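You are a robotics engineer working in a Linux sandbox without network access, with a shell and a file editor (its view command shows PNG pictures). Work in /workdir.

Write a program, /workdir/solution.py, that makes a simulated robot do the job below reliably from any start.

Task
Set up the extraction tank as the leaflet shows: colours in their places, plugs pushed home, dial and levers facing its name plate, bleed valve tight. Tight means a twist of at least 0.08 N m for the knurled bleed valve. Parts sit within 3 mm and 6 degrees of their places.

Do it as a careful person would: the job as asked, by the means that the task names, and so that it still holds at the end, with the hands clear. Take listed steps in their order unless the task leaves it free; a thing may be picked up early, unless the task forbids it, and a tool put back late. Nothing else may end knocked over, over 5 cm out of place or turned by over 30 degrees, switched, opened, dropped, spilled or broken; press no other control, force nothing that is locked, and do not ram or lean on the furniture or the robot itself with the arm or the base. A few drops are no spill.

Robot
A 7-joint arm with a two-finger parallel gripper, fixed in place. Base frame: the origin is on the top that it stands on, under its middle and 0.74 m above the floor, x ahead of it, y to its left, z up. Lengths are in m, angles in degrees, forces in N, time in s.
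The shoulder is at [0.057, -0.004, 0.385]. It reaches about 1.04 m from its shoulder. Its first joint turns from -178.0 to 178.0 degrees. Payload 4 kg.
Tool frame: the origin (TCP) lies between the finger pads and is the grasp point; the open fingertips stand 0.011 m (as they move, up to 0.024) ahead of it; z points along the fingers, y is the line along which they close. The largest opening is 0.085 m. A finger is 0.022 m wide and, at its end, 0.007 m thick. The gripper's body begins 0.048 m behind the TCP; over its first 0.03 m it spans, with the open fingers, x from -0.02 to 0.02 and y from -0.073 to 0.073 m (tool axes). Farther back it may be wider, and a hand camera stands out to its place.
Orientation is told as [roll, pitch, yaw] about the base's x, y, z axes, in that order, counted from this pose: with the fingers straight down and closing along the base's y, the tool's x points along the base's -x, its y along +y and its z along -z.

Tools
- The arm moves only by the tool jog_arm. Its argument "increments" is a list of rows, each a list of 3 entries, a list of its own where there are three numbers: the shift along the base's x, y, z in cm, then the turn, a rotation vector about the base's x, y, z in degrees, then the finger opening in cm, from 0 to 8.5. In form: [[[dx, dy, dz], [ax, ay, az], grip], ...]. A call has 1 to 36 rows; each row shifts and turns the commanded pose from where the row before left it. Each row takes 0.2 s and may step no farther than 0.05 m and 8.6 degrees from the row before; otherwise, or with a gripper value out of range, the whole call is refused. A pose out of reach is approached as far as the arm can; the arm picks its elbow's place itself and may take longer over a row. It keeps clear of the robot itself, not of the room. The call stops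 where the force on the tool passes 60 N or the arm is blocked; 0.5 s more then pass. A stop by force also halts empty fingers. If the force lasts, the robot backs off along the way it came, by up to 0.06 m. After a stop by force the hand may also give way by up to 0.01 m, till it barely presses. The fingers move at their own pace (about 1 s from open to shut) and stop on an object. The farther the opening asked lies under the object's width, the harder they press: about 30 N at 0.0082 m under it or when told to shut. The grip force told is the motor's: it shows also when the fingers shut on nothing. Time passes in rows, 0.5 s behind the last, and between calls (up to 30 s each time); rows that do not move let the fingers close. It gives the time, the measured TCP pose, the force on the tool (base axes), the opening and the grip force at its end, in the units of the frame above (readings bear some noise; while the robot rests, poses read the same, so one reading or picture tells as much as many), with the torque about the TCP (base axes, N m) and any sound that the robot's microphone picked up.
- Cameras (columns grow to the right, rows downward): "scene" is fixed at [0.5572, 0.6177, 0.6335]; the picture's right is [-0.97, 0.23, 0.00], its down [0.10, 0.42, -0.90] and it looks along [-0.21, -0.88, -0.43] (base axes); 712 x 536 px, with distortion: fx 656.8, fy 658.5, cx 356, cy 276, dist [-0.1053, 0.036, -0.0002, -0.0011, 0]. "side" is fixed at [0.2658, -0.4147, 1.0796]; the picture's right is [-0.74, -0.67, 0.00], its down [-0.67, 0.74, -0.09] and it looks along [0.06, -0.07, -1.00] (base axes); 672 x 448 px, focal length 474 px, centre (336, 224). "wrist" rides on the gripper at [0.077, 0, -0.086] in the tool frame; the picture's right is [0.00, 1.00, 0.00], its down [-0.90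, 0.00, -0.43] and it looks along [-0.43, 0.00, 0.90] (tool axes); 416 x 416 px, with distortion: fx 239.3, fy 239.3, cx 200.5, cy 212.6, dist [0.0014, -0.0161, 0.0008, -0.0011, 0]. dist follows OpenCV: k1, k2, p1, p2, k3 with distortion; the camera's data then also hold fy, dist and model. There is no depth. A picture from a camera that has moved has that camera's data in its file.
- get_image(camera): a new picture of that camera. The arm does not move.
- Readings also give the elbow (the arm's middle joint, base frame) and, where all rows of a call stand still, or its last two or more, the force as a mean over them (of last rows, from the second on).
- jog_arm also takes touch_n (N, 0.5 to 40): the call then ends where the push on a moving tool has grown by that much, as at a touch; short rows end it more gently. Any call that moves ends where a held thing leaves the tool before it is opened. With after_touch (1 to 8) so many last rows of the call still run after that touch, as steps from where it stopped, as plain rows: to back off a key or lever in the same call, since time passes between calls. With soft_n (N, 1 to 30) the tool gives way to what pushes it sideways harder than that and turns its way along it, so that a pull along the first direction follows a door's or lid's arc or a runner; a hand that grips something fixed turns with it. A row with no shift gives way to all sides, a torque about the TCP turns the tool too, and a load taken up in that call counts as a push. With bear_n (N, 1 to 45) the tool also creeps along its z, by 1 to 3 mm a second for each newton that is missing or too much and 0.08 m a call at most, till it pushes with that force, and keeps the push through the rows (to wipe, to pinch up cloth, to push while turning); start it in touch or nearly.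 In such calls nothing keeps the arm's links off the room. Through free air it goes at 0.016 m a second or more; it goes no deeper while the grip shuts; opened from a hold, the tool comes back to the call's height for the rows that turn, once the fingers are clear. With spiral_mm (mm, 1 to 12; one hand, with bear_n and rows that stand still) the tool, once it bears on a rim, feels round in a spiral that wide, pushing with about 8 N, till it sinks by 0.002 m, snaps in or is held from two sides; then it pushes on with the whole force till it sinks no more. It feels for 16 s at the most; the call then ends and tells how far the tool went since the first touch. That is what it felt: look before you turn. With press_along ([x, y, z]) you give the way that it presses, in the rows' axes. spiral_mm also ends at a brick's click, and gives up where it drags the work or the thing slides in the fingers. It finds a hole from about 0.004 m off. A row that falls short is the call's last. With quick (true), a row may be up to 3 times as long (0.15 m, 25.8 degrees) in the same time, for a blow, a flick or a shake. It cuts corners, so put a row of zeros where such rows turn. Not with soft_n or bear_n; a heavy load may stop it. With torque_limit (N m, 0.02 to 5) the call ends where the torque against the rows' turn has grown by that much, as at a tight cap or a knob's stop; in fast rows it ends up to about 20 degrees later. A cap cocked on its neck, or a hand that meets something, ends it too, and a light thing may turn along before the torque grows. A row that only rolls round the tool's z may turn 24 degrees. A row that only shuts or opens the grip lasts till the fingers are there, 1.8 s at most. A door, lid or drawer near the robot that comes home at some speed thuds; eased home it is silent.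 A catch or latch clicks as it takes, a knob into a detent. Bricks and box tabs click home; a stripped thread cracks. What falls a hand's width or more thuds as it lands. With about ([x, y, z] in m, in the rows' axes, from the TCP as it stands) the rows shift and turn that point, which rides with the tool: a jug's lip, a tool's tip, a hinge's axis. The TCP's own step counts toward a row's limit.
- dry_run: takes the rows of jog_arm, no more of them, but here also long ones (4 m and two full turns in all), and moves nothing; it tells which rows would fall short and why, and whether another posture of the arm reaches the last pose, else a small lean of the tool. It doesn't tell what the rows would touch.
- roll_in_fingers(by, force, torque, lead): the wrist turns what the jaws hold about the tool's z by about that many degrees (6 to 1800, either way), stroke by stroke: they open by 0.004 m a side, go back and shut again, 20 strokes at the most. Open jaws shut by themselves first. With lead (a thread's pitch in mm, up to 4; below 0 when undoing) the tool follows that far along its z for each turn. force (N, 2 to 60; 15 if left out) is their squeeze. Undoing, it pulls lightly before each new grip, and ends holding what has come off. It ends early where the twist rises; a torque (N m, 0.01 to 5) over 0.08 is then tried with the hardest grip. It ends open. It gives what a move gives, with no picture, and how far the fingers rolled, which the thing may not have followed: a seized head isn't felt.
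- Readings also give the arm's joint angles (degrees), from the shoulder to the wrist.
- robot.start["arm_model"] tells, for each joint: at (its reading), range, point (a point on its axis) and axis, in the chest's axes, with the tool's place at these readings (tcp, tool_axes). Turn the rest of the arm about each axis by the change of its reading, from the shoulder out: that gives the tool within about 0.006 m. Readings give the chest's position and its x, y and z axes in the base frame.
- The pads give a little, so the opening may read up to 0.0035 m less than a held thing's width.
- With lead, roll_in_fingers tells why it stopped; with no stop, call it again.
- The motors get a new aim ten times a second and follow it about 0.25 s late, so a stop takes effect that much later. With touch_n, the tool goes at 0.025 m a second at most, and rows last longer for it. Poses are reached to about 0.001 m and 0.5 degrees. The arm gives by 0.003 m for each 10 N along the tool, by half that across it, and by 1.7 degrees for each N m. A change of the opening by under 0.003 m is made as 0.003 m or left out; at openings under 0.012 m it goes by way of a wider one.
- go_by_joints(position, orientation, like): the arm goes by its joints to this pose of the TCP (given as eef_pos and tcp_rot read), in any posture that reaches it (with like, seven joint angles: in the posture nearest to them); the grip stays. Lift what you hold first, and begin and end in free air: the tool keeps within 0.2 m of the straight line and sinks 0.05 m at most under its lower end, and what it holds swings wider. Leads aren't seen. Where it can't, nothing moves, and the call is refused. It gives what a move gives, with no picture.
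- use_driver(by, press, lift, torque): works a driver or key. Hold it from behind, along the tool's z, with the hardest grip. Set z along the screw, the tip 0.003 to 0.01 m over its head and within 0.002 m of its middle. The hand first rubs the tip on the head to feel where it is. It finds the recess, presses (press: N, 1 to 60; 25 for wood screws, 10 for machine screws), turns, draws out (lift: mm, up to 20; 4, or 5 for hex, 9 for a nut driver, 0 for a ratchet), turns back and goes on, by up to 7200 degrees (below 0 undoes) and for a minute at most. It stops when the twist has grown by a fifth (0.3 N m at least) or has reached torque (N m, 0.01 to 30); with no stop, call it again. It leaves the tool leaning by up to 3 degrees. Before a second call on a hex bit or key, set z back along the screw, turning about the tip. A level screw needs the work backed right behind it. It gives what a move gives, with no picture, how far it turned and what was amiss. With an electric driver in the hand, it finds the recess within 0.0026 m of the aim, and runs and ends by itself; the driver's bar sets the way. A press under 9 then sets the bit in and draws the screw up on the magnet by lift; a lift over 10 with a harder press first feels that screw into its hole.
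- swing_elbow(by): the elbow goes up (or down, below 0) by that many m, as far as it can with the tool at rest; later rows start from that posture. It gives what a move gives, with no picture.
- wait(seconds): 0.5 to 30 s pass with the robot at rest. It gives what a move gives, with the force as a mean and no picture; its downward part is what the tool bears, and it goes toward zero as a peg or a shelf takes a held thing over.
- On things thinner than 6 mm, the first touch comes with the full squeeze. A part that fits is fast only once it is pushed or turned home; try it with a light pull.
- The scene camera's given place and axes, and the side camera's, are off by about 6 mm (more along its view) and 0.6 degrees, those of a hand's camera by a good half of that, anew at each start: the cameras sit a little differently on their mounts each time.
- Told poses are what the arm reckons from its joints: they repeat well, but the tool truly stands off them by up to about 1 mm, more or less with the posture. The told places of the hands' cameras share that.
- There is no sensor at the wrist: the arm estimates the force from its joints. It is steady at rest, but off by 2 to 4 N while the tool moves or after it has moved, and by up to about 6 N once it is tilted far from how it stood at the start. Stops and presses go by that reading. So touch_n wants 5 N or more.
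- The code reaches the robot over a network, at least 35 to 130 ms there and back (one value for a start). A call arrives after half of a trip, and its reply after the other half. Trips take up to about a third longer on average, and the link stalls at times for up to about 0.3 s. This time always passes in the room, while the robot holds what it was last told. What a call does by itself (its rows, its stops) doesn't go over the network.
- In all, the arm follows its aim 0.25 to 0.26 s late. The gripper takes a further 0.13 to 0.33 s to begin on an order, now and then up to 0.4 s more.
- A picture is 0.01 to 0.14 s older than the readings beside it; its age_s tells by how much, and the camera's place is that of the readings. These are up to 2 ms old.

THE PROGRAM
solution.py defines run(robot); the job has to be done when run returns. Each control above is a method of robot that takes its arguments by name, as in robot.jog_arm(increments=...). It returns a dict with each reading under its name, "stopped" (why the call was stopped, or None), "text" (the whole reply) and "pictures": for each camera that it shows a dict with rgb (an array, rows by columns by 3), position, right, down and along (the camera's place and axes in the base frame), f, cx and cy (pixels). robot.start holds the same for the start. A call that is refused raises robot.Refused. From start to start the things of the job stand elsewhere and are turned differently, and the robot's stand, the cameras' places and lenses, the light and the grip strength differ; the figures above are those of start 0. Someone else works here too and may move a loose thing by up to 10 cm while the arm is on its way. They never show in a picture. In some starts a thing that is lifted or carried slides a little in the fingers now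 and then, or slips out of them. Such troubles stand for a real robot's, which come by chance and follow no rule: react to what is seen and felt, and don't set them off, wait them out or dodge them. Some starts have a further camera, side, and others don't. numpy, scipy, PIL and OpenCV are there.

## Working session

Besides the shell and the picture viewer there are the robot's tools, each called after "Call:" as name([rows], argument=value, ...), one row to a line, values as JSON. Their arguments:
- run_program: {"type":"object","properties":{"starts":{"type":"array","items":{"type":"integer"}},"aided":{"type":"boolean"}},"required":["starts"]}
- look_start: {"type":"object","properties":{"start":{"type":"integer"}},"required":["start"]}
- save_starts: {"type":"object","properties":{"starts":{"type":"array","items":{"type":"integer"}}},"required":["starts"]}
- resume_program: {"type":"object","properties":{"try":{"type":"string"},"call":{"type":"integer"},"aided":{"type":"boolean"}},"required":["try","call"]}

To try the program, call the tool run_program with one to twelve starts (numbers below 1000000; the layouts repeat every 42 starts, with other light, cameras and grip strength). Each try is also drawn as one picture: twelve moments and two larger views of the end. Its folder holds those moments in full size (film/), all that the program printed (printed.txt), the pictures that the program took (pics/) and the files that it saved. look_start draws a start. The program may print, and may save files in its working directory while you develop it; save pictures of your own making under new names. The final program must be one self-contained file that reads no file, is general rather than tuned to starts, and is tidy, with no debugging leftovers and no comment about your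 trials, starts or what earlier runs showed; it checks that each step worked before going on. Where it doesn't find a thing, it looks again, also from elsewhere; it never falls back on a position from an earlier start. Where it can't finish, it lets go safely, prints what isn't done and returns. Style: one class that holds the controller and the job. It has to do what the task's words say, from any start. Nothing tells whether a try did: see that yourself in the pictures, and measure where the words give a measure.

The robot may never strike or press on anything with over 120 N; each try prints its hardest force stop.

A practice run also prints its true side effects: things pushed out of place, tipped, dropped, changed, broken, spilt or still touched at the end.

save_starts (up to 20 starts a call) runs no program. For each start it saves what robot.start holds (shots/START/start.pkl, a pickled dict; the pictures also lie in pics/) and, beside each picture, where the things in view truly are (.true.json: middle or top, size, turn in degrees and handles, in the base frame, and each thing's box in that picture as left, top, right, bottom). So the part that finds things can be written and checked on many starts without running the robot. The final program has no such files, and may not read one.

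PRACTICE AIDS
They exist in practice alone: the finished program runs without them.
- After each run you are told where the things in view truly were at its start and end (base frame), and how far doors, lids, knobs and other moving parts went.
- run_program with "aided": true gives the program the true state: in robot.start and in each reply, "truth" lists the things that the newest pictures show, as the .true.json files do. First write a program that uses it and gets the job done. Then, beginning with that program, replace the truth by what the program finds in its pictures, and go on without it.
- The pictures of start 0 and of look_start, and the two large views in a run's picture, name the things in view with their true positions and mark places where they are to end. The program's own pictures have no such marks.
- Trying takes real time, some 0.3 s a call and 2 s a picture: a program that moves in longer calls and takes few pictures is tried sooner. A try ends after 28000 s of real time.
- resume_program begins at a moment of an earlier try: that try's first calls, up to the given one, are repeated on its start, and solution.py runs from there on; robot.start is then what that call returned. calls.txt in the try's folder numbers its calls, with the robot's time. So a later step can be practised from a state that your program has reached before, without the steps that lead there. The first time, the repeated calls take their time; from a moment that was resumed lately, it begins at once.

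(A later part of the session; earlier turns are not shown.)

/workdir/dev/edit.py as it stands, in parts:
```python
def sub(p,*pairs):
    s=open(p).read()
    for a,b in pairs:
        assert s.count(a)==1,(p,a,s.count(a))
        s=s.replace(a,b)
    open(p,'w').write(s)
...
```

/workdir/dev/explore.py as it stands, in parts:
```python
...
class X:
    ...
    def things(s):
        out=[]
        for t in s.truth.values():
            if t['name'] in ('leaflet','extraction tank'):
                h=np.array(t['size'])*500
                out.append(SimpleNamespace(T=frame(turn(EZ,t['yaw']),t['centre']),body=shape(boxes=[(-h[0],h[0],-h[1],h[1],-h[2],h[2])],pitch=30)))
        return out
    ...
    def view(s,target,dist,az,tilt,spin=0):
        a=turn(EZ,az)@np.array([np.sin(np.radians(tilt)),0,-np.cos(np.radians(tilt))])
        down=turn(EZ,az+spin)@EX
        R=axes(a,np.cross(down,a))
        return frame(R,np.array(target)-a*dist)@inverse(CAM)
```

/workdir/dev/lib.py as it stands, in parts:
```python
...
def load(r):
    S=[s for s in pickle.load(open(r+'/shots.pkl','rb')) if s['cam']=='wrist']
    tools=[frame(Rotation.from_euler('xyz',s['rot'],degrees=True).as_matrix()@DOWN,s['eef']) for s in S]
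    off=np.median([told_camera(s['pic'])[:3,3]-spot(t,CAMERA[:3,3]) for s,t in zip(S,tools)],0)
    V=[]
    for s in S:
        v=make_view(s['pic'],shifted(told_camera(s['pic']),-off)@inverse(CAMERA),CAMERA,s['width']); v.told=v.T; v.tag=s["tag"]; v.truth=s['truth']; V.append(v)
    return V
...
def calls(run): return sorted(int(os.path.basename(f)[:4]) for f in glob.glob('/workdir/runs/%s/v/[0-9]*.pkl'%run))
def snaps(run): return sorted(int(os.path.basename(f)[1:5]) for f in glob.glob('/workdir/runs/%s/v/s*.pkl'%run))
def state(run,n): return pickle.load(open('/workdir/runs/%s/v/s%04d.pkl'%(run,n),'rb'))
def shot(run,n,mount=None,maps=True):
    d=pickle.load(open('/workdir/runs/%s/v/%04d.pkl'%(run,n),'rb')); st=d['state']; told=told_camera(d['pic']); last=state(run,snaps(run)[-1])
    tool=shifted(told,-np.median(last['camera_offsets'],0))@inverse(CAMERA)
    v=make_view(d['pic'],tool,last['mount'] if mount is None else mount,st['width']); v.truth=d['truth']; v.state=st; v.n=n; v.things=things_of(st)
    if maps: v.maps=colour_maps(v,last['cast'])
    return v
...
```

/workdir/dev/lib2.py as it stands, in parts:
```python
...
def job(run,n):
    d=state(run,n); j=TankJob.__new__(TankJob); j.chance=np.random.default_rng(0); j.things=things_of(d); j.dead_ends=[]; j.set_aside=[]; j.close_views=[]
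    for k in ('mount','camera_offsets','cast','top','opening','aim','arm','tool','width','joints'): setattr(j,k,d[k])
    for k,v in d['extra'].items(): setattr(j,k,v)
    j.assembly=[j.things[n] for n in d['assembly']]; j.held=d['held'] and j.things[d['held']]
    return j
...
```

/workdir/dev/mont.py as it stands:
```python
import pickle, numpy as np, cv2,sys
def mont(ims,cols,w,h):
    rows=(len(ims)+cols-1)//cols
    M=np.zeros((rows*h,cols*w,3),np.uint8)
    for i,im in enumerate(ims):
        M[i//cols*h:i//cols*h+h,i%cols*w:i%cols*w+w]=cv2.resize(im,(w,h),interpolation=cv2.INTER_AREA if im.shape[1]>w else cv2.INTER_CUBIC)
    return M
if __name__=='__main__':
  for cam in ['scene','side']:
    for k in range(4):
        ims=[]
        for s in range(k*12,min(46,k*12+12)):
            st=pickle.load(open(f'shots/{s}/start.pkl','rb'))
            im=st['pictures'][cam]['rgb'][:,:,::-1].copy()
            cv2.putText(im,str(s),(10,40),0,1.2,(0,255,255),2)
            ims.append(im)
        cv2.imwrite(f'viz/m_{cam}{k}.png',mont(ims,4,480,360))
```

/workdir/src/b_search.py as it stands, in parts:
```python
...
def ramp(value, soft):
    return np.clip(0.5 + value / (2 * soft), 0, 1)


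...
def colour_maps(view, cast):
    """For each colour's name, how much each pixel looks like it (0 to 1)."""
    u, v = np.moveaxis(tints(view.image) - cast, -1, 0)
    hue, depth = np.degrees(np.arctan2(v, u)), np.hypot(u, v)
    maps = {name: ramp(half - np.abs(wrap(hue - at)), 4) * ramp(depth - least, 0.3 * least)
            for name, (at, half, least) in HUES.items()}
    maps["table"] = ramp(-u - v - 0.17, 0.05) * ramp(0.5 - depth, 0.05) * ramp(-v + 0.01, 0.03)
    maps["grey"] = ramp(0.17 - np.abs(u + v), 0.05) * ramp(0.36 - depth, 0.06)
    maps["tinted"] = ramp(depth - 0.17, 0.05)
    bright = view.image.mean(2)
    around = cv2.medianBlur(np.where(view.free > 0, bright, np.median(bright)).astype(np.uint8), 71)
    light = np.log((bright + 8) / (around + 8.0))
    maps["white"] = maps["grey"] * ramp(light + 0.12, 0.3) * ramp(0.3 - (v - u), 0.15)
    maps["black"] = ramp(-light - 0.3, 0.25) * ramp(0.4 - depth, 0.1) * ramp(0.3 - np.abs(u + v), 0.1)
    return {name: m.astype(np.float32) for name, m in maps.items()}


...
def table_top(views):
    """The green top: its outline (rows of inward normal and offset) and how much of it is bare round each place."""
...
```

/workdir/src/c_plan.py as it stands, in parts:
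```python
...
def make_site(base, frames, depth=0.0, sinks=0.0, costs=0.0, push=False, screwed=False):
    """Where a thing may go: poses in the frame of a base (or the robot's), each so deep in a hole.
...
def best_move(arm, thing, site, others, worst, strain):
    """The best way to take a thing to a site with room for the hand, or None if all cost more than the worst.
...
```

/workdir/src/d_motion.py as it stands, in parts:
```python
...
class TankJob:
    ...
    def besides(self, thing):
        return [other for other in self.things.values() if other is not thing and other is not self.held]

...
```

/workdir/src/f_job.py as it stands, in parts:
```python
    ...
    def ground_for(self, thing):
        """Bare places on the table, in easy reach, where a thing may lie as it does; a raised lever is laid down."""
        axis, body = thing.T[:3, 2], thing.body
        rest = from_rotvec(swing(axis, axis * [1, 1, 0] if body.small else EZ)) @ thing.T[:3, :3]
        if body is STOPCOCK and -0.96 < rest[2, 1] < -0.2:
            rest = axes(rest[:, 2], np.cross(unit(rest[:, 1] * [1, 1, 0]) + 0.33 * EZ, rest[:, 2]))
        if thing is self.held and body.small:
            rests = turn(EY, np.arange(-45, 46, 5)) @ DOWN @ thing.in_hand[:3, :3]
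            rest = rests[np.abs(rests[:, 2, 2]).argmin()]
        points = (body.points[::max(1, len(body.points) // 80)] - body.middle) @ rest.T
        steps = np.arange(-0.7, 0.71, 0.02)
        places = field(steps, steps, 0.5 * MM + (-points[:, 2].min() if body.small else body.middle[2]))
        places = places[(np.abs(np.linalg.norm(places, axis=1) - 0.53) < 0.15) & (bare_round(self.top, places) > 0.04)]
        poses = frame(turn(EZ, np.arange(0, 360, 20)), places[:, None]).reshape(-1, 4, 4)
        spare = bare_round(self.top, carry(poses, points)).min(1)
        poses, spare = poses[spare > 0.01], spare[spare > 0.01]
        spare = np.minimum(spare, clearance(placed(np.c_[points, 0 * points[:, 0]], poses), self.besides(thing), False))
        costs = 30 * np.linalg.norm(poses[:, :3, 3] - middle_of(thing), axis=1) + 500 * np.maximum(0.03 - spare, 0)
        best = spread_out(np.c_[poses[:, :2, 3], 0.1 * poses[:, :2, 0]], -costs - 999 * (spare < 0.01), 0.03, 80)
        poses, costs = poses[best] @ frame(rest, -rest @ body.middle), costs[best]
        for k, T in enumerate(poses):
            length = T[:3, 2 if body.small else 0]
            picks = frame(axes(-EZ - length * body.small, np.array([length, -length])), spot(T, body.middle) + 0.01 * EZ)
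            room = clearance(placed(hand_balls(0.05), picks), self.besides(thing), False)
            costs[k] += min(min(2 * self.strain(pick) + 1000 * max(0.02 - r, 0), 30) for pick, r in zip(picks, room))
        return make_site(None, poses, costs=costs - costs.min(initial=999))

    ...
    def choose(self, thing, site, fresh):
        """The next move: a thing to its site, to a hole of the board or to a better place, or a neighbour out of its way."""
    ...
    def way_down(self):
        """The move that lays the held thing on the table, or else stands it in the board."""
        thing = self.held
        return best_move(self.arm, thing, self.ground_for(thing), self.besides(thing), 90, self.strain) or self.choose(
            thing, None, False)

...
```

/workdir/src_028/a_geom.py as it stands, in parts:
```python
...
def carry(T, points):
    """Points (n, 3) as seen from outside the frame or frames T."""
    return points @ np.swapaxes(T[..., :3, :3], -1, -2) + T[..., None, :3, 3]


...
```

```bash
cd /workdir && head -c 3500 runs/030_start74/log.txt | cut -c1-200; echo ...; tail -25 runs/030_start74/log.txt | cut -c1-200; cat dev/lib.py | head -60
```

```text
    1 1s jog_ [ 0.   0.  29.2]  p [ 520.  -135.2  340.4] F [-0.2  0.1 -0.1] M [ 7.  8. -1.] w85.3 g0 
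  search 7 leaflet 3 True 1.18 
  search 7 board 3 True 0.83 err [-2.8  3.7 -0. ] tilt 0/0 yaw 135.8/135.0
  mount [-0.2  2.2  5. ] [0.28, -0.26, 0.14] 6 err [-0.3 -0.  -0.1] tilt 0/0 yaw 135.1/135.0
  search 19 leaflet 3 True 1.18 
  search 19 tank 3 True 1.17 err [-0.  -0.6  0. ] tilt 0/0 yaw 99.8/100.0
  search 19 lid 3 True 1.02 err [ 3.9 -2.7 -4.2] tilt 0/0 yaw -60.5/-60.0
  search 19 rack 3 True 1.00 err [ 3.3 -0.9 -2.8] tilt 3/0 yaw -61.0/119.0
  search 19 red cartridge 6 True 0.95 err [-0.5  0.5 -0.1] tilt 0/0 yaw 132.1/135.0
  search 19 yellow cartridge 6 True 0.89 err [-1.4 -0.1 -0.1] tilt 88/88 yaw 157.6/158.0
  search 19 blue cartridge 6 True 0.84 err [-1.6  0.8 -0.2] tilt 87/88 yaw -53.4/-178.0
  search 19 gauge 6 True 1.08 err [ 0.6  0.4 -1.5] tilt 94/93 yaw -156.0/-157.0
  search 19 valve 6 True 1.15 err [-0.3  0.4 -0.9] tilt 2/0 yaw 126.7/135.0
  search 19 red tube 6 True 1.06 err [-1.  -0.8  0.3] tilt 4/0 yaw 26.5/135.0
  search 19 yellow tube 6 True 1.00 err [-1.  -0.4 -0.8] tilt 1/0 yaw 5.4/80.0
  search 19 blue tube 6 True 1.00 err [-0.7 -0.3  0.4] tilt 90/90 yaw -47.0/-47.0
  search 19 stopcock 1 6 True 1.15 err [-0.6 -0.1  0.4] tilt 87/90 yaw -32.3/-40.0
  search 19 stopcock 2 6 True 0.99 err [ 0.1 -0.1 -0.4] tilt 1/0 yaw -44.7/-45.0
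  search 19 stopcock 3 6 True 0.76 err [-0.2  0.5  0.5] tilt 94/90 yaw -165.1/142.0
SNAP 19 locate tank cpu 173
  confirm 23 tank 2 True 1.07 err [ 0.2 -0.2  0. ] tilt 0/0 yaw 99.8/100.0
  confirm 25 tank 1 True 1.10 err [ 0.6 -0.2  0. ] tilt 0/0 yaw 99.8/100.0
SNAP 25 install rack cpu 174
SNAP 25 locate rack cpu 174
  confirm 29 rack 2 True 1.03 err [-0.8  0.1  1.2] tilt 0/0 yaw -60.9/119.0
Traceback (most recent call last):
  File "solution.py", line 2275, in guarded
    try: f()
         ~^^
  File "solution.py", line 2157, in work
    self.assemble()
    ~~~~~~~~~~~~~^^
  File "solution.py", line 2126, in assemble
    self.install(name, site)
    ~~~~~~~~~~~~^^^^^^^^^^^^
  File "solution.py", line 2219, in g
    r=f(j,*a,**k)
  File "solution.py", line 2092, in install
    if self.advance(self.things[name], site):
       ~~~~~~~~~~~~^^^^^^^^^^^^^^^^^^^^^^^^^
  File "solution.py", line 2070, in advance
    move = self.choose(thing, site, not self.laid) or self.laid and self.choose(thing, site, True)
           ~~~~~~~~~~~^^^^^^^^^^^^^^^^^^^^^^^^^^^^
  File "solution.py", line 2219, in g
    r=f(j,*a,**k)
  File "solution.py", line 1795, in choose
    move = first(easy, others)
  File "solution.py", line 1792, in first
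    return next(filter(None, moves), None)
  File "solution.py", line 1791, in <genexpr>
    moves = (place and best_move(self.arm, thing, place, others, worst, self.strain) for place, worst in options)
                       ~~~~~~~~~^^^^^^^^^^^^^^^^^^^^^^^^^^^^^^^^^^^^^^^^^^^^^^^^^^^^
  File "solution.py", line 1193, in best_move
    keep = np.argsort(costs)[:min(np.sum(costs < worst), 300000 // len(goals))]
                                                         ~~~~~~~^^~~~~~~~~~~~
ZeroDivisionError: integer division or modulo by zero

SNAP 29 end cpu 177
...
    self.install(name, site)
    ~~~~~~~~~~~~^^^^^^^^^^^^
  File "solution.py", line 2219, in g
    r=f(j,*a,**k)
  File "solution.py", line 2092, in install
    if self.advance(self.things[name], site):
       ~~~~~~~~~~~~^^^^^^^^^^^^^^^^^^^^^^^^^
  File "solution.py", line 2070, in advance
    move = self.choose(thing, site, not self.laid) or self.laid and self.choose(thing, site, True)
           ~~~~~~~~~~~^^^^^^^^^^^^^^^^^^^^^^^^^^^^
  File "solution.py", line 2219, in g
    r=f(j,*a,**k)
  File "solution.py", line 1795, in choose
    move = first(easy, others)
  File "solution.py", line 1792, in first
    return next(filter(None, moves), None)
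  File "solution.py", line 1791, in <genexpr>
    moves = (place and best_move(self.arm, thing, place, others, worst, self.strain) for place, worst in options)
                       ~~~~~~~~~^^^^^^^^^^^^^^^^^^^^^^^^^^^^^^^^^^^^^^^^^^^^^^^^^^^^
  File "solution.py", line 1193, in best_move
    keep = np.argsort(costs)[:min(np.sum(costs < worst), 300000 // len(goals))]
                                                         ~~~~~~~^^~~~~~~~~~~~
ZeroDivisionError: integer division or modulo by zero

SNAP 29 end cpu 177
import pickle,sys,glob,os,time
for f in sorted(glob.glob('/workdir/src/*.py')):
    exec(compile(open(f).read(),f,'exec')) if os.path.basename(f)[0] in 'abc' else None
np.set_printoptions(precision=4,suppress=True,linewidth=200)
sys.path.insert(0,'/workdir/dev')
from mont import mont
def overlay(v,things,centre=None,half=None,size=480,mask=False,gamma=0.7):
    im=(255*(np.clip(v.image[:,:,::-1],0,255)/255.)**gamma).astype(np.uint8)
    if centre is None: c=(v.lens.size-1)/2; half=max(v.lens.size)/2
    else: c=project(v,np.array(centre)[None])[0]
    k=size/(2*half); M=np.array([[k,0,size/2-k*c[0]],[0,k,size/2-k*c[1]]])
    im=cv2.warpAffine(im,M,(size,size),flags=cv2.INTER_CUBIC)
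    if mask:
        m=cv2.warpAffine(v.free,M,(size,size)); cv2.drawContours(im,cv2.findContours(m,cv2.RETR_LIST,cv2.CHAIN_APPROX_NONE)[0],-1,(255,0,0),1)
    for t in things:
        P,_=outline(t.body,spot(inverse(t.T),v.T[:3,3])); P=P[visible(v,t,[o for o in things if o is not t],P)]
        for u in project(v,carry(t.T,P))@M[:,:2].T+M[:,2]:
            cv2.circle(im,(int(u[0]*8),int(u[1]*8)),6 if k>2 else 3,(255,0,255),-1,cv2.LINE_AA,3)
    return im
def ortho(v,T,hx,hy,k):
    X,Y=np.meshgrid(np.arange(-hx,hx,1/k),np.arange(hy,-hy,-1/k))
    P=carry(T,np.stack([X,Y,0*X],-1).reshape(-1,3)*MM).reshape(X.shape+(3,))
    return (255*(sample(v.image,project(v,P))[:,:,::-1]/255.)**.6).astype(np.uint8)
RUNS=sorted(glob.glob('/workdir/runs/009*')+glob.glob('/workdir/runs/010*'),key=lambda r:int(r.split('start')[1]))
def load(r):
    S=[s for s in pickle.load(open(r+'/shots.pkl','rb')) if s['cam']=='wrist']
    tools=[frame(Rotation.from_euler('xyz',s['rot'],degrees=True).as_matrix()@DOWN,s['eef']) for s in S]
    off=np.median([told_camera(s['pic'])[:3,3]-spot(t,CAMERA[:3,3]) for s,t in zip(S,tools)],0)
    V=[]
    for s in S:
        v=make_view(s['pic'],shifted(told_camera(s['pic']),-off)@inverse(CAMERA),CAMERA,s['width']); v.told=v.T; v.tag=s["tag"]; v.truth=s['truth']; V.append(v)
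    return V
def truth_of(V):
    out={}
    for v in V:
        for t in v.truth or []:
            k=t['name']
            if k=='white stopcock':
                k=next((n for n,o in out.items() if 'stopcock' in n and np.linalg.norm(np.subtract(o['centre'],t['centre']))<0.008),'white stopcock %d'%sum('white stopcock' in n for n in out))
            out.setdefault(k,t)
    return out
def things_of(d):
    out={}
    for n,(T,h,m) in d['things'].items():
        if n=='leaflet' and T[2,2]>0.9: T=T@frame(turn(EX,63.3),[0,-0.096,0])
        t=out[n]=make_thing({**BODIES,'stand':STAND,'wall':WALL,'unseen':UNSEEN}[n],T,n); t.in_hand=h; t.merit=m
    return out
def calls(run): return sorted(int(os.path.basename(f)[:4]) for f in glob.glob('/workdir/runs/%s/v/[0-9]*.pkl'%run))
def snaps(run): return sorted(int(os.path.basename(f)[1:5]) for f in glob.glob('/workdir/runs/%s/v/s*.pkl'%run))
def state(run,n): return pickle.load(open('/workdir/runs/%s/v/s%04d.pkl'%(run,n),'rb'))
def shot(run,n,mount=None,maps=True):
    d=pickle.load(open('/workdir/runs/%s/v/%04d.pkl'%(run,n),'rb')); st=d['state']; told=told_camera(d['pic']); last=state(run,snaps(run)[-1])
    tool=shifted(told,-np.median(last['camera_offsets'],0))@inverse(CAMERA)
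    v=make_view(d['pic'],tool,last['mount'] if mount is None else mount,st['width']); v.truth=d['truth']; v.state=st; v.n=n; v.things=things_of(st)
    if maps: v.maps=colour_maps(v,last['cast'])
    return v
def after(run,n):
    """things as known after picture n"""
    c=[k for k in calls(run) if k>n]; s=[k for k in snaps(run) if k>=n]
    if s and (not c or s[0]<c[0]): return things_of(state(run,s[0]))
```

```bash
cd /workdir && sed -n 130,190p src/b_search.py; cat src/b_fit.py
```

```text
        votes *= distance_to(other.body, carry(inverse(other.T), places)) > 0
    strong = votes > 0.25 * votes.max(initial=0)
    return places[strong][spread_out(places[strong], votes[strong], spacing * MM, 14000 // len(body.rests))]


def landmarks(body, poses):
    """Points by which two poses of a body are told apart, as one row for each pose."""
    offsets = np.array([-EZ, EZ] if body.round else [-EZ, EZ, EY]) * body.size * 0.7
    return carry(poses, body.middle + offsets).reshape(len(poses), -1)


def climb(body, poses, views, shift, twist, chance, steps=8):
    """Improves the likeness of each pose by ever smaller random changes."""
    for scale in np.geomspace(1, 0.15, steps):
        jitter = chance.normal(size=(len(poses), 20, 6)) * scale * np.r_[shift, twist]
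        jitter[:, 0] = 0
        R = from_rotvec(jitter[..., 3:].reshape(-1, 3)).reshape(len(poses), -1, 3, 3) @ poses[:, None, :3, :3]
        pivot = spot(poses, np.array(body.mark[1]) * MM)[:, None] + jitter[..., :3] * MM
        trials = frame(R, pivot - R @ (np.array(body.mark[1]) * MM))
        scores = likeness(body, trials.reshape(-1, 4, 4), views).reshape(len(poses), -1)
        poses = trials[np.arange(len(poses)), scores.argmax(1)]
    return poses, scores.max(1)


def merit(thing, views, others):
    """How well edges and colours agree with a thing, less where it floats, sinks into others or is hidden."""
    score = support(thing, views, others) + 0.6 * likeness(thing.body, thing.T[None], views)[0]
    if thing.in_hand is not None or not thing.body.small:
        return score
    points = carry(thing.T, thing.body.points[::3])
    rest = min([points[:, 2].min()] + [distance_to(o.body, carry(inverse(o.T), points), True).min() for o in others])
    hidden = min(hidden_share(thing, others, view.T[:3, 3]) for view in views)
    return score - 0.04 * np.clip(abs(rest) / MM - 2, 0, 8) - max(hidden - 0.5, 0)


def hop(thing, views, others, slack, chance, tries):
    """Fits a thing again from poses near the best so far, so as not to rest on a wrong edge."""
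    best, most = thing.T, merit(thing, views, others)
    steps = list(chance.normal(size=(tries, 6)) * slack * np.r_[[0.5 * MM] * 3, [0.3 * np.pi / 180] * 3])
    if not thing.body.small:
        steps = [np.r_[side * 7 * MM * thing.T[:3, k], 0, 0, 0] for k in (0, 1) for side in (-1, 1)] + steps
    for step in steps:
        thing.T = nudged(shifted(best, spot(best, thing.body.middle) - best[:3, 3]), step) @ frame(p=-thing.body.middle)
        fit(thing, views, others, slack, (4, 3, 2, 2))
        score = merit(thing, views, others)
        if score > most:
            best, most = thing.T, score
    thing.T = best
    return most


def holes_for(thing, radius):
    """Poses in a thing's frame at which a foot of a radius would stand in one of its holes."""
    return [frame(p=[x, y, floor]) for x, y, floor, _, r in thing.body.holes if -0.2 * MM < r - radius < 1.5 * MM]


def overlaps(thing, other):
    """Whether two small parts claim the same room."""
    core = np.concatenate([stations(a, b, 3 * MM) for a, b, _ in thing.body.rods])
    return np.mean(distance_to(other.body, carry(inverse(other.T) @ thing.T, core)) < -2 * MM) > 0.25


# ---------------------------------------------------------------- fitting shapes to pictures

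def hand_mask(lens, mount, width):
    """Pixels that the hand leaves free."""
    free = np.ones(lens.size[::-1], np.uint8)
    for block in hand_blocks(width)[:14]:
        local = carry(inverse(mount), block)
        local[:, 2] = np.maximum(local[:, 2], 0.02)
        corners = np.clip(local[:, :2] / local[:, 2:] * lens.f + lens.centre, -3000, 3000)
        cv2.fillConvexPoly(free, cv2.convexHull(corners.round().astype(np.int32)), 0)
    free[0] = free[int(0.83 * len(free)):] = free[:, [0, -1]] = 0
    return cv2.erode(free, np.ones((7, 7), np.uint8))


def make_view(picture, tool, mount, width):
    lens = lens_of(picture)
    return SimpleNamespace(lens=lens, tool=tool, T=tool @ mount, width=width, free=hand_mask(lens, mount, width),
                           image=cv2.GaussianBlur(picture["rgb"].astype(np.float32), (0, 0), 0.5))


def visible(view, thing, others, points):
    """Which points (in the thing's frame) the view shows."""
    eye, world = view.T[:3, 3], carry(thing.T, points)
    local = (world - eye) @ view.T[:3, :3]
    seen = (local[:, 2] > 0.03) & (sample(view.free, to_pixels(view.lens, local)) > 0) & (world[:, 2] > -3 * MM)
    sight = unit(middle_of(thing) - eye)
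    for other in [thing, *others]:
        off = np.cross(middle_of(other) - eye, sight)
        if seen.any() and off @ off < (other.body.size + 1.3 * thing.body.size) ** 2:
            back = inverse(other.T)
            seen[seen] = ~blocked(other.body, carry(back, world[seen]), spot(back, eye))
    return seen


def hidden_share(thing, others, eye):
    """The share of a thing that others hide from an eye."""
    points = carry(thing.T, thing.body.points[::12])
    hidden = np.zeros(len(points), bool)
    for other in others:
        if np.linalg.norm(middle_of(other) - middle_of(thing)) < other.body.size + 0.08:
            hidden |= blocked(other.body, carry(inverse(other.T), points), spot(inverse(other.T), eye))
    return hidden.mean()


def nearest_edges(view, world, tangents, reach):
    """Searches across projected edges for the picture's own: offsets, normals and strengths."""
    uv = project(view, world)
    t = project(view, world + tangents * MM) - uv
    foreshortened = np.linalg.norm(t, axis=1) / (view.lens.f[0] * MM / np.linalg.norm(world - view.T[:3, 3], axis=1))
    t = unit(t)
    n = t[:, ::-1] * [-1, 1]
    s = np.arange(-reach - 1.5, reach + 1.6, 0.5)
    line = uv[:, None] + s[:, None] * n[:, None]
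    profile = sum(sample(view.image, line + k * t[:, None]) for k in (-0.8, 0, 0.8)) / 3
    step = profile[:, 3:] - profile[:, :-3]
    grey = step.mean(2)
    slope = np.sqrt(grey ** 2 + 4 * np.mean((step - grey[..., None]) ** 2, 2))
    slope /= profile.mean((1, 2))[:, None] + 25
    s = (np.arange(slope.shape[1]) * 0.5 - reach - 0.75)[1:-1]
    left, mid, right = slope[:, :-2], slope[:, 1:-1], slope[:, 2:]
    merit = np.minimum(mid, 0.35) ** 0.7 * np.exp(-(s / reach) ** 2) * ((mid >= left) & (mid > right))
    merit *= sample(view.free, line[:, 3:3 + len(s)]) > 0
    i, k = np.arange(len(uv)), merit.argmax(1)
    curve = np.minimum(left[i, k] - 2 * mid[i, k] + right[i, k], -1e-6)
    offset = s[k] + np.clip(0.25 * (left[i, k] - right[i, k]) / curve, -0.25, 0.25)
    strength = np.clip((mid[i, k] - 0.025) / 0.1, 0, 1) * (merit[i, k] > 0)
    return offset, n, strength, np.clip(foreshortened, 0, 1)


def edge_rows(view, thing, others, reach):
    """Edge offsets of a thing in one view, and how they change with its pose and the camera's."""
    points, tangents = outline(thing.body, spot(inverse(thing.T), view.T[:3, 3]))
    seen = visible(view, thing, others, points)
    world = carry(thing.T, points[seen])
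    offset, n, strength, share = nearest_edges(view, world, tangents[seen] @ thing.T[:3, :3].T, reach)
    local = (world - view.T[:3, 3]) @ view.T[:3, :3]
    m = np.c_[n, -np.sum(n * local[:, :2], 1) / local[:, 2]] * view.lens.f[0] / local[:, 2:]
    outer = m @ view.T[:3, :3].T
    return SimpleNamespace(offset=offset, strength=strength, share=share, seen=seen, normal=outer,
                           by_pose=np.c_[outer, np.cross(world - thing.T[:3, 3], outer)],
                           by_camera=-np.c_[m, np.cross(local, m)])


def trust(rows, reach):
    return rows.strength * rows.share / (1 + (rows.offset / (0.25 * reach + 0.15)) ** 2)


def nudged(T, step):
    return frame(Rotation.from_rotvec(step[3:]).as_matrix() @ T[:3, :3], T[:3, 3] + step[:3])


def fit(thing, views, others, slack, reaches=(5, 4, 3, 2, 2, 1.5), basis=np.eye(3), anchor=None):
    """Moves a thing onto its edges in the views.

    slack gives how far it may stray from the anchor: three shifts (mm) and three turns (degrees)
    along the columns of basis.
    """
    anchor = thing.T if anchor is None else anchor
    B = np.kron(np.eye(2), basis)
    prior = B @ np.diag(1 / (np.array(slack) * ([MM] * 3 + [np.pi / 180] * 3)) ** 2) @ B.T
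    for reach in reaches:
        rows = [edge_rows(view, thing, others, reach) for view in views]
        J, r = np.concatenate([q.by_pose for q in rows]), np.concatenate([q.offset for q in rows])
        w = np.concatenate([trust(q, reach) for q in rows]) / (0.4 * reach) ** 2
        strayed = np.r_[thing.T[:3, 3] - anchor[:3, 3], np.radians(rotvec(thing.T[:3, :3] @ anchor[:3, :3].T))]
        thing.T = nudged(thing.T, np.linalg.solve(J.T @ (J * w[:, None]) + prior, J.T @ (w * r) - prior @ strayed))


def support(thing, views, others, reach=2):
    """The share of a thing's visible edges that the pictures confirm within so many pixels."""
    rows = [edge_rows(view, thing, others, reach) for view in views]
    found = sum(np.sum(q.share * q.strength * np.exp(-(q.offset / (0.45 * reach)) ** 2)) for q in rows)
    return found / (sum(q.share.sum() for q in rows) + 10)


def imprint(thing, view, others):
    """A body of those edges of a held thing that a view confirms and that would show a slide along the pads."""
    points, tangents = outline(thing.body, spot(inverse(thing.T), view.T[:3, 3]))
    rows = edge_rows(view, thing, others, 2.5)
    points = points[rows.seen] + (rows.normal * (rows.offset / np.sum(rows.normal ** 2, 1))[:, None]) @ thing.T[:3, :3]
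    clear = (rows.strength * rows.share > 0.4) & (np.abs(unit(rows.normal) @ view.tool[:3, 1]) < 0.93)
    return SimpleNamespace(**{**vars(thing.body), "points": points[clear], "tangents": tangents[rows.seen][clear],
                              "boxes": [], "rods": []})


def slide_onto_edges(thing, view, shifts):
    """The thing, moved by that one of many shifts at which its edges fit the view best."""
    points = carry(thing.T, thing.body.points[::2])
    pixels = project(view, points + shifts[:, None])
    normals = unit(project(view, points + thing.body.tangents[::2] @ thing.T[:3, :3].T * MM) - project(view, points))
    normals = normals[:, ::-1] * [-1, 1]
    shade = np.log(view.image.mean(2) + 25)
    steps = np.abs(sample(shade, pixels + normals) - sample(shade, pixels - normals))
    found = []
    for k in spread_out(shifts, np.minimum(steps, 0.25).sum(1), 1.5 * MM, 12):
        found.append(make_thing(thing.body, shifted(thing.T, shifts[k])))
        fit(found[-1], [view], [], [2, 2, 2, 0.01, 0.01, 0.01], (3, 2, 2))
    return max(found, key=lambda moved: support(moved, [view], []))


def calibrate(views, thing, mount, own_view, fingers):
    """How the camera sits on the hand, from views of a thing that stands still and a view of the fingers."""
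    degree, start = np.pi / 180, thing.T
    spread = np.r_[[4 * MM] * 3, [0.6 * degree] * 3, [20 * MM] * 2, 0.1 * MM, [0.03 * degree] * 2, 5 * degree,
                   [0.15 * MM] * 3, [0.02 * degree] * 2, 0.3 * degree, ([0.7 * MM] * 3 + [0.07 * degree] * 3) * len(views)]
    x = np.zeros(len(spread))
    for wide in (10, 8, 6, 5, 4, 3, 2, 2, 1.5):
        H, g = np.diag(spread ** -2), -x * spread ** -2
        for k, view in enumerate([own_view, *views]):
            own, reach = np.arange(6) + 12 + 6 * k, wide if k else min(wide, 2.5)
            view.T = view.tool @ mount @ nudged(np.eye(4), x[:6] + x[own])
            rows = edge_rows(view, thing if k else fingers, [], reach)
            J, used = np.c_[rows.by_camera, rows.by_pose * (k > 0), rows.by_camera], np.r_[np.arange(12), own]
            weighted = J.T * trust(rows, reach) / (0.4 * reach) ** 2
            H[np.ix_(used, used)] += weighted @ J
            g[used] += weighted @ rows.offset
        x += np.linalg.solve(H, g)
        thing.T = nudged(start, x[6:12])
    return mount @ nudged(np.eye(4), x[:6])
```

```bash
cd /workdir && cat > dev/t39.py <<'E'
exec(open('/workdir/dev/lib2.py').read())
ims=[]
for a in sys.argv[1:]:
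    run,n=a.split(':'); j=job(run,int(n))
    b=j.top.bare
    im=np.zeros(b.shape+(3,),np.uint8); im[b>0]=(60,120,60); im[b>0.04]=(90,200,90)
    for nm,t in j.things.items():
        if nm in('wall','unseen'): continue
        p=((carry(t.T,t.body.points)[:,:2]+1.2)/0.005).astype(np.int32)
        cv2.polylines(im,[cv2.convexHull(p)],True,(255,255,255),1)
    cv2.circle(im,(240,240),int(.38/.005),(0,0,255));cv2.circle(im,(240,240),int(.68/.005),(0,0,255))
    ims.append(cv2.resize(im[::-1][90:390,200:480],None,fx=2,fy=2,interpolation=cv2.INTER_NEAREST))
cv2.imwrite('viz/a.png',np.hstack(ims))
E
python dev/t39.py 030_start74:29 030_start80:127
```

```text
(no output)
```

View /workdir/viz/a.png

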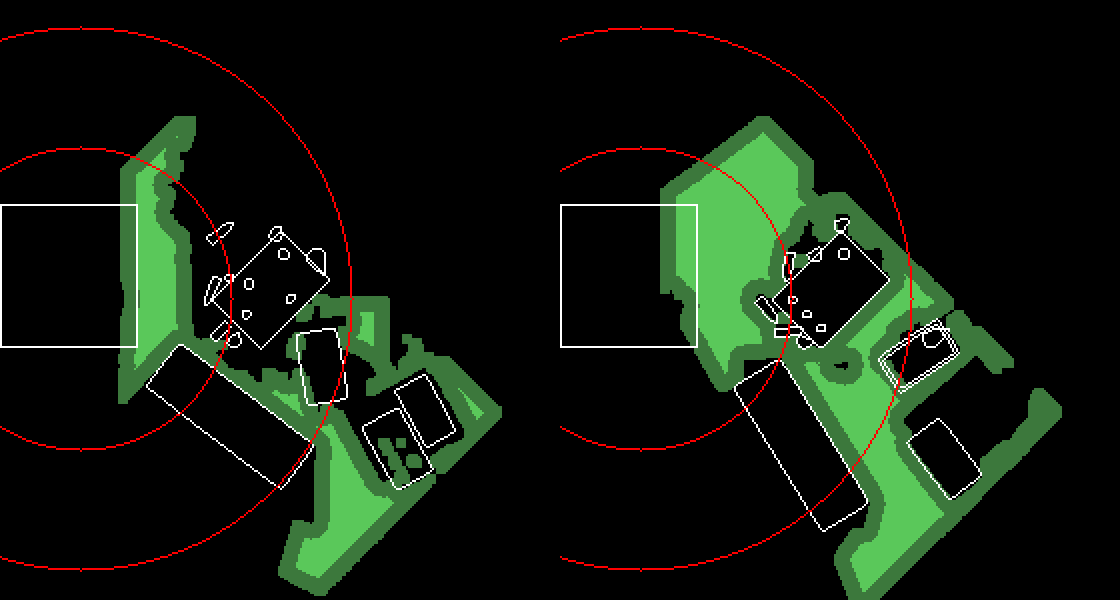

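```bash
cd /workdir && cat > dev/t40.py <<'E'
exec(open('/workdir/dev/lib2.py').read())
rows=[]
for run in sys.argv[1:]:
    c=calls(run)[:3]; V=[shot(run,n) for n in c]
    print(run,state(run,snaps(run)[0])['cast'])
    rows.append(np.hstack([np.clip(v.image[:,:,::-1],0,255).astype(np.uint8) for v in V]))
    rows.append(np.hstack([np.repeat((255*v.maps['table']*v.free)[...,None],3,2).astype(np.uint8) for v in V]))
cv2.imwrite('viz/a.png',np.vstack(rows))
E
python dev/t40.py 030_start74; grep -n "HUES" -A4 src/*.py | head -20
```

```text
030_start74 [-0.008   0.0337]
src/b_cam.py:5:HUES = {"red": (-8, 20, 0.33), "orange": (-55, 16, 0.42), "yellow": (-87, 15, 0.4),
src/b_cam.py-6-        "blue": (140, 16, 0.52), "teal": (180, 14, 0.36)}
src/b_cam.py-7-
src/b_cam.py-8-
src/b_cam.py-9-def lens_of(picture):
--
src/b_search.py:27:            for name, (at, half, least) in HUES.items()}
src/b_search.py-28-    maps["table"] = ramp(-u - v - 0.17, 0.05) * ramp(0.5 - depth, 0.05) * ramp(-v + 0.01, 0.03)
src/b_search.py-29-    maps["grey"] = ramp(0.17 - np.abs(u + v), 0.05) * ramp(0.36 - depth, 0.06)
src/b_search.py-30-    maps["tinted"] = ramp(depth - 0.17, 0.05)
src/b_search.py-31-    bright = view.image.mean(2)
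```

View /workdir/viz/a.png

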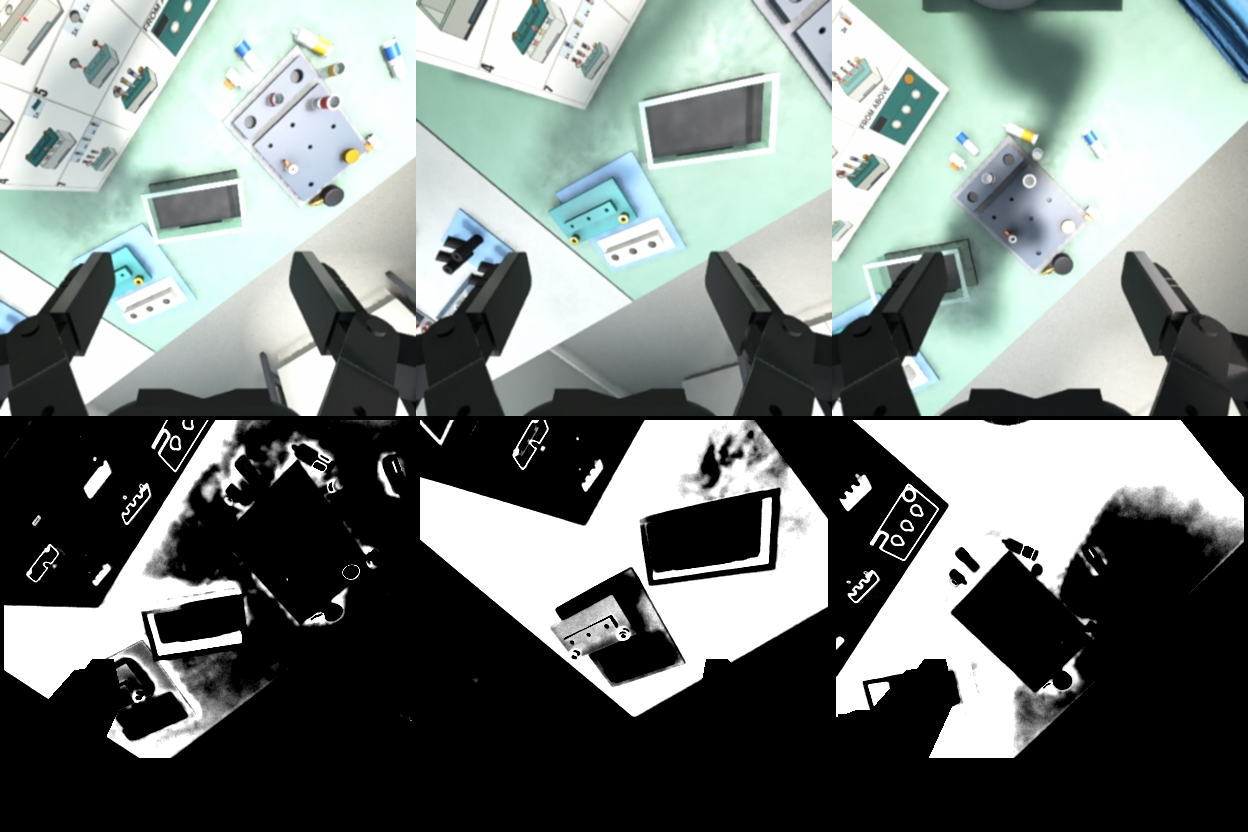

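```bash
cd /workdir && cat > /tmp/a.py <<'E'
exec(open('/workdir/dev/lib2.py').read())
run='030_start74'; c=calls(run)[:3]; V=[shot(run,n) for n in c]
for k,pts in ((0,[(330,20),(380,100),(400,20),(270,30),(200,250),(60,100),(380,280),(300,240),(330,150)]),(2,[(350,150),(300,100),(380,120),(330,200),(400,220),(20,200)])):
    for x,y in pts: print(k,x,y,V[k].image[y-2:y+3,x-2:x+3].mean((0,1)).round(0),V[k].image[y-2:y+3,x-2:x+3].std((0,1)).round(1))
# share of clipped green in first three views of all runs
out=[]
for r in sorted(glob.glob('runs/0[23]*')):
    r=os.path.basename(r)
    try: c=calls(r)[:3]
    except: continue
    if len(c)<3 or c[0]>10: continue
    s=np.mean([np.mean(pickle.load(open('runs/%s/v/%04d.pkl'%(r,n),'rb'))['pic']['rgb'][:340,:,1]>250) for n in c])
    out.append((round(s,2),r))
print(sorted(out)[::-1][:14],len(out))
E
python /tmp/a.py
```

```text
0 330 20 [241. 255. 254.] [1.1 0.2 0.6]
0 380 100 [254. 255. 255.] [0.5 0.2 0.3]
0 400 20 [239. 255. 255.] [0.7 0.3 0.6]
0 270 30 [233. 255. 248.] [2.5 0.3 1.7]
0 200 250 [227. 255. 251.] [0.6 0.3 0.7]
0 60 100 [201. 210. 208.] [4.6 5.1 5.1]
0 380 280 [208. 206. 196.] [4.1 4.3 4. ]
0 300 240 [238. 255. 253.] [1.3 1.2 3.4]
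0 330 150 [207. 221. 240.] [0.8 0.7 0.6]
2 350 150 [245. 255. 255.] [0.7 0.4 0.3]
2 300 100 [234. 255. 249.] [0.8 0.4 0.8]
2 380 120 [233. 255. 248.] [0.9 0.3 0.6]
2 330 200 [242. 250. 246.] [10.2  9.3 12.2]
2 400 220 [182. 180. 172.] [1.4 1.4 1.1]
2 20 200 [254. 255. 252.] [0.7 0.8 2.1]
[(np.float64(0.29), '030_start74'), (np.float64(0.09), '029_start62'), (np.float64(0.08), '026_start13'), (np.float64(0.08), '024_start13'), (np.float64(0.05), '029_start68'), (np.float64(0.03), '028_start6'), (np.float64(0.03), '023_start0'), (np.float64(0.02), '029_start61'), (np.float64(0.02), '023_start7'), (np.float64(0.01), '030_start80'), (np.float64(0.01), '030_start77'), (np.float64(0.01), '030_start71'), (np.float64(0.01), '029_start71'), (np.float64(0.01), '029_start70')] 58
```

```bash
cd /workdir && cat dev/edit.py; python - <<'E'
exec(open('dev/edit.py').read())
sub('src/b_search.py','''    maps["grey"] = ramp(0.17''','''    red, green, blue = np.moveaxis(view.image, -1, 0)
    maps["table"] = np.maximum(maps["table"], (green > 252) & (blue > red) & (np.abs(red - 227) < 23))
    maps["grey"] = ramp(0.17''')
sub('src/b_search.py','''    """For each colour's name, how much each pixel looks like it (0 to 1)."""''','''    """For each colour's name, how much each pixel looks like it (0 to 1); the table may be overexposed."""''')
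sub('src/f_job.py','''        return make_site(None, poses, costs=costs - costs.min(initial=999))''','''        return make_site(None, poses, costs=costs - costs.min()) if len(poses) else None''')
sub('src/f_job.py','''        thing = self.held
        return best_move(self.arm, thing, self.ground_for(thing), self.besides(thing), 90, self.strain) or self.choose(
            thing, None, False)''','''        thing, ground = self.held, self.ground_for(self.held)
        return ground and best_move(self.arm, thing, ground, self.besides(thing), 90, self.strain) or self.choose(
            thing, None, False)''')
E
cat > dev/t39.py <<'E'
exec(open('/workdir/dev/lib2.py').read())
ims=[]
for a in sys.argv[1:]:
    run,n=a.split(':'); j=job(run,int(n)); j.top=table_top([shot(run,k) for k in calls(run)[:3]])
    b=j.top.bare
    im=np.zeros(b.shape+(3,),np.uint8); im[b>0]=(60,120,60); im[b>0.04]=(90,200,90)
    for nm,t in j.things.items():
        if nm in('wall','unseen'): continue
        p=((carry(t.T,t.body.points)[:,:2]+1.2)/0.005).astype(np.int32)
        cv2.polylines(im,[cv2.convexHull(p)],True,(255,255,255),1)
    cv2.circle(im,(240,240),int(.38/.005),(0,0,255));cv2.circle(im,(240,240),int(.68/.005),(0,0,255))
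    ims.append(cv2.resize(im[::-1][90:390,200:480],None,fx=1.3,fy=1.3,interpolation=cv2.INTER_NEAREST))
    print(run,[(nm,len(getattr(j.ground_for(t),'frames',[]))) for nm,t in j.things.items() if nm in ('rack','lid','gauge','red cartridge')])
cv2.imwrite('viz/a.png',np.hstack(ims))
E
python dev/t39.py 030_start74:29 029_start62:$(python -c "
exec(open('/workdir/dev/lib.py').read());print(snaps('029_start62')[2])") 030_start80:127; grep -n "" runs/030_start80/log.txt | sed -n '/install red tube/,$p' | grep -v "^[0-9]*:    " | cut -c1-170 | head -60
```

```text
def sub(p,*pairs):
    s=open(p).read()
    for a,b in pairs:
        assert s.count(a)==1,(p,a,s.count(a))
        s=s.replace(a,b)
    open(p,'w').write(s)
def span(p,a,b,new):
    s=open(p).read(); i=s.index(a); k=s.index(b,i) if b else len(s); open(p,'w').write(s[:i]+new+s[k:])
030_start74 [('lid', 0), ('rack', 0), ('red cartridge', 48), ('gauge', 49)]
029_start62 [('lid', 71), ('rack', 80), ('red cartridge', 80), ('gauge', 80)]
030_start80 [('lid', 80), ('rack', 80), ('red cartridge', 80), ('gauge', 80)]
124:SNAP 127 install red tube cpu 211
125:SNAP 127 locate red tube cpu 211
126:  confirm 131 red tube 2 True 1.11 err [0.2 0.2 0.9] tilt 0/0 yaw 134.4/135.0
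127:  touch_up board [-0.   0.4] sup 0.62 err [ 0.7  0.4 -0. ] tilt 0/0 yaw 135.0/135.0
128:  search 131 blue cartridge 2 False  
129:  confirm 131 blue cartridge 2 True 1.00 err [-0.2  0.7  0.3] tilt 89/88 yaw -82.2/-81.0
130:  confirm 131 yellow tube 2 True 1.04 err [-0.4  0.7  0.2] tilt 1/0 yaw 133.9/135.0
131:  confirm 131 blue tube 2 True 1.05 err [-0.3  0.6  0.3] tilt 2/0 yaw 133.3/135.0
132:  confirm 131 stopcock 1 2 True 1.10 err [0.3 0.4 0.2] tilt 91/90 yaw -112.1/-107.0
133: choose none
134:SNAP 131 shove cpu 309
135: shove False
136:SNAP 131 shove cpu 309
137:  touch_up blue cartridge [-0.  -0.7] sup 0.59 err [-0.3  0.   0.3] tilt 89/88 yaw -82.1/-81.0
143: HUNT blue cartridge
144:  search 144 blue cartridge 3 True 0.95 err [ 0.2 -0.3  0. ] tilt 88/88 yaw -82.2/-82.0
145:  touch_up board [0.2 0.1] sup 0.63 err [ 0.9  0.5 -0. ] tilt 0/0 yaw 135.0/135.0
146:  search 144 red cartridge 3 False  
147:  confirm 144 red cartridge 3 True 0.96 err [0.  0.5 0.1] tilt 88/88 yaw -139.2/-140.0
148:  confirm 144 red tube 3 True 1.07 err [0.7 0.6 1. ] tilt 5/0 yaw 136.6/135.0
149:  confirm 144 yellow tube 3 True 1.03 err [ 0.   0.6 -0.1] tilt 2/0 yaw 130.1/135.0
150:  confirm 144 blue tube 3 True 1.05 err [-0.   0.7  0.5] tilt 0/0 yaw 133.3/135.0
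151:  confirm 144 stopcock 1 3 True 1.18 err [ 0.5  0.1 -0. ] tilt 89/90 yaw -103.3/-105.0
152:SNAP 144 locate blue cartridge cpu 337
153:  search 150 blue cartridge 2 False  
154:  confirm 150 blue cartridge 2 True 1.00 err [ 0.3 -0.4  0.2] tilt 89/88 yaw -82.4/-82.0
155:  search 150 red cartridge 2 False  
156:  confirm 150 red cartridge 2 True 0.97 err [0.1 0.8 0.1] tilt 88/88 yaw -138.8/-140.0
157:  confirm 150 stopcock 1 2 True 1.13 err [ 0.5 -0.  -0. ] tilt 90/90 yaw -103.7/-105.0
158: shove True
159:SNAP 150 locate red tube cpu 346
160:  search 155 red tube 2 True 0.98 err [0.5 0.  0.1] tilt 0/0 yaw 136.5/135.0
161:  confirm 155 red tube 2 True 0.98 err [0.5 0.  0.1] tilt 0/0 yaw 136.5/135.0
162:  touch_up board [-0.2 -0.1] sup 0.58 err [ 0.7  0.4 -0. ] tilt 0/0 yaw 135.0/135.0
163:  search 155 yellow tube 2 False  
164:  confirm 155 yellow tube 2 True 0.99 err [-0.3  0.5 -0.1] tilt 1/0 yaw 130.4/135.0
165:  confirm 155 blue tube 2 True 1.02 err [0.1 0.5 0.4] tilt 0/0 yaw 133.2/135.0
166:  confirm 155 stopcock 1 2 True 1.19 err [ 0.1 -0.6 -0.1] tilt 90/90 yaw -106.7/-105.0
167: choose none
168:SNAP 155 shove cpu 395
169: shove False
171:SNAP 156 end cpu 395Traceback (most recent call last):
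  File "<stdin>", line 2, in <module>
  File "<string>", line 3, in sub
ValueError: too many values to unpack (expected 2)
```

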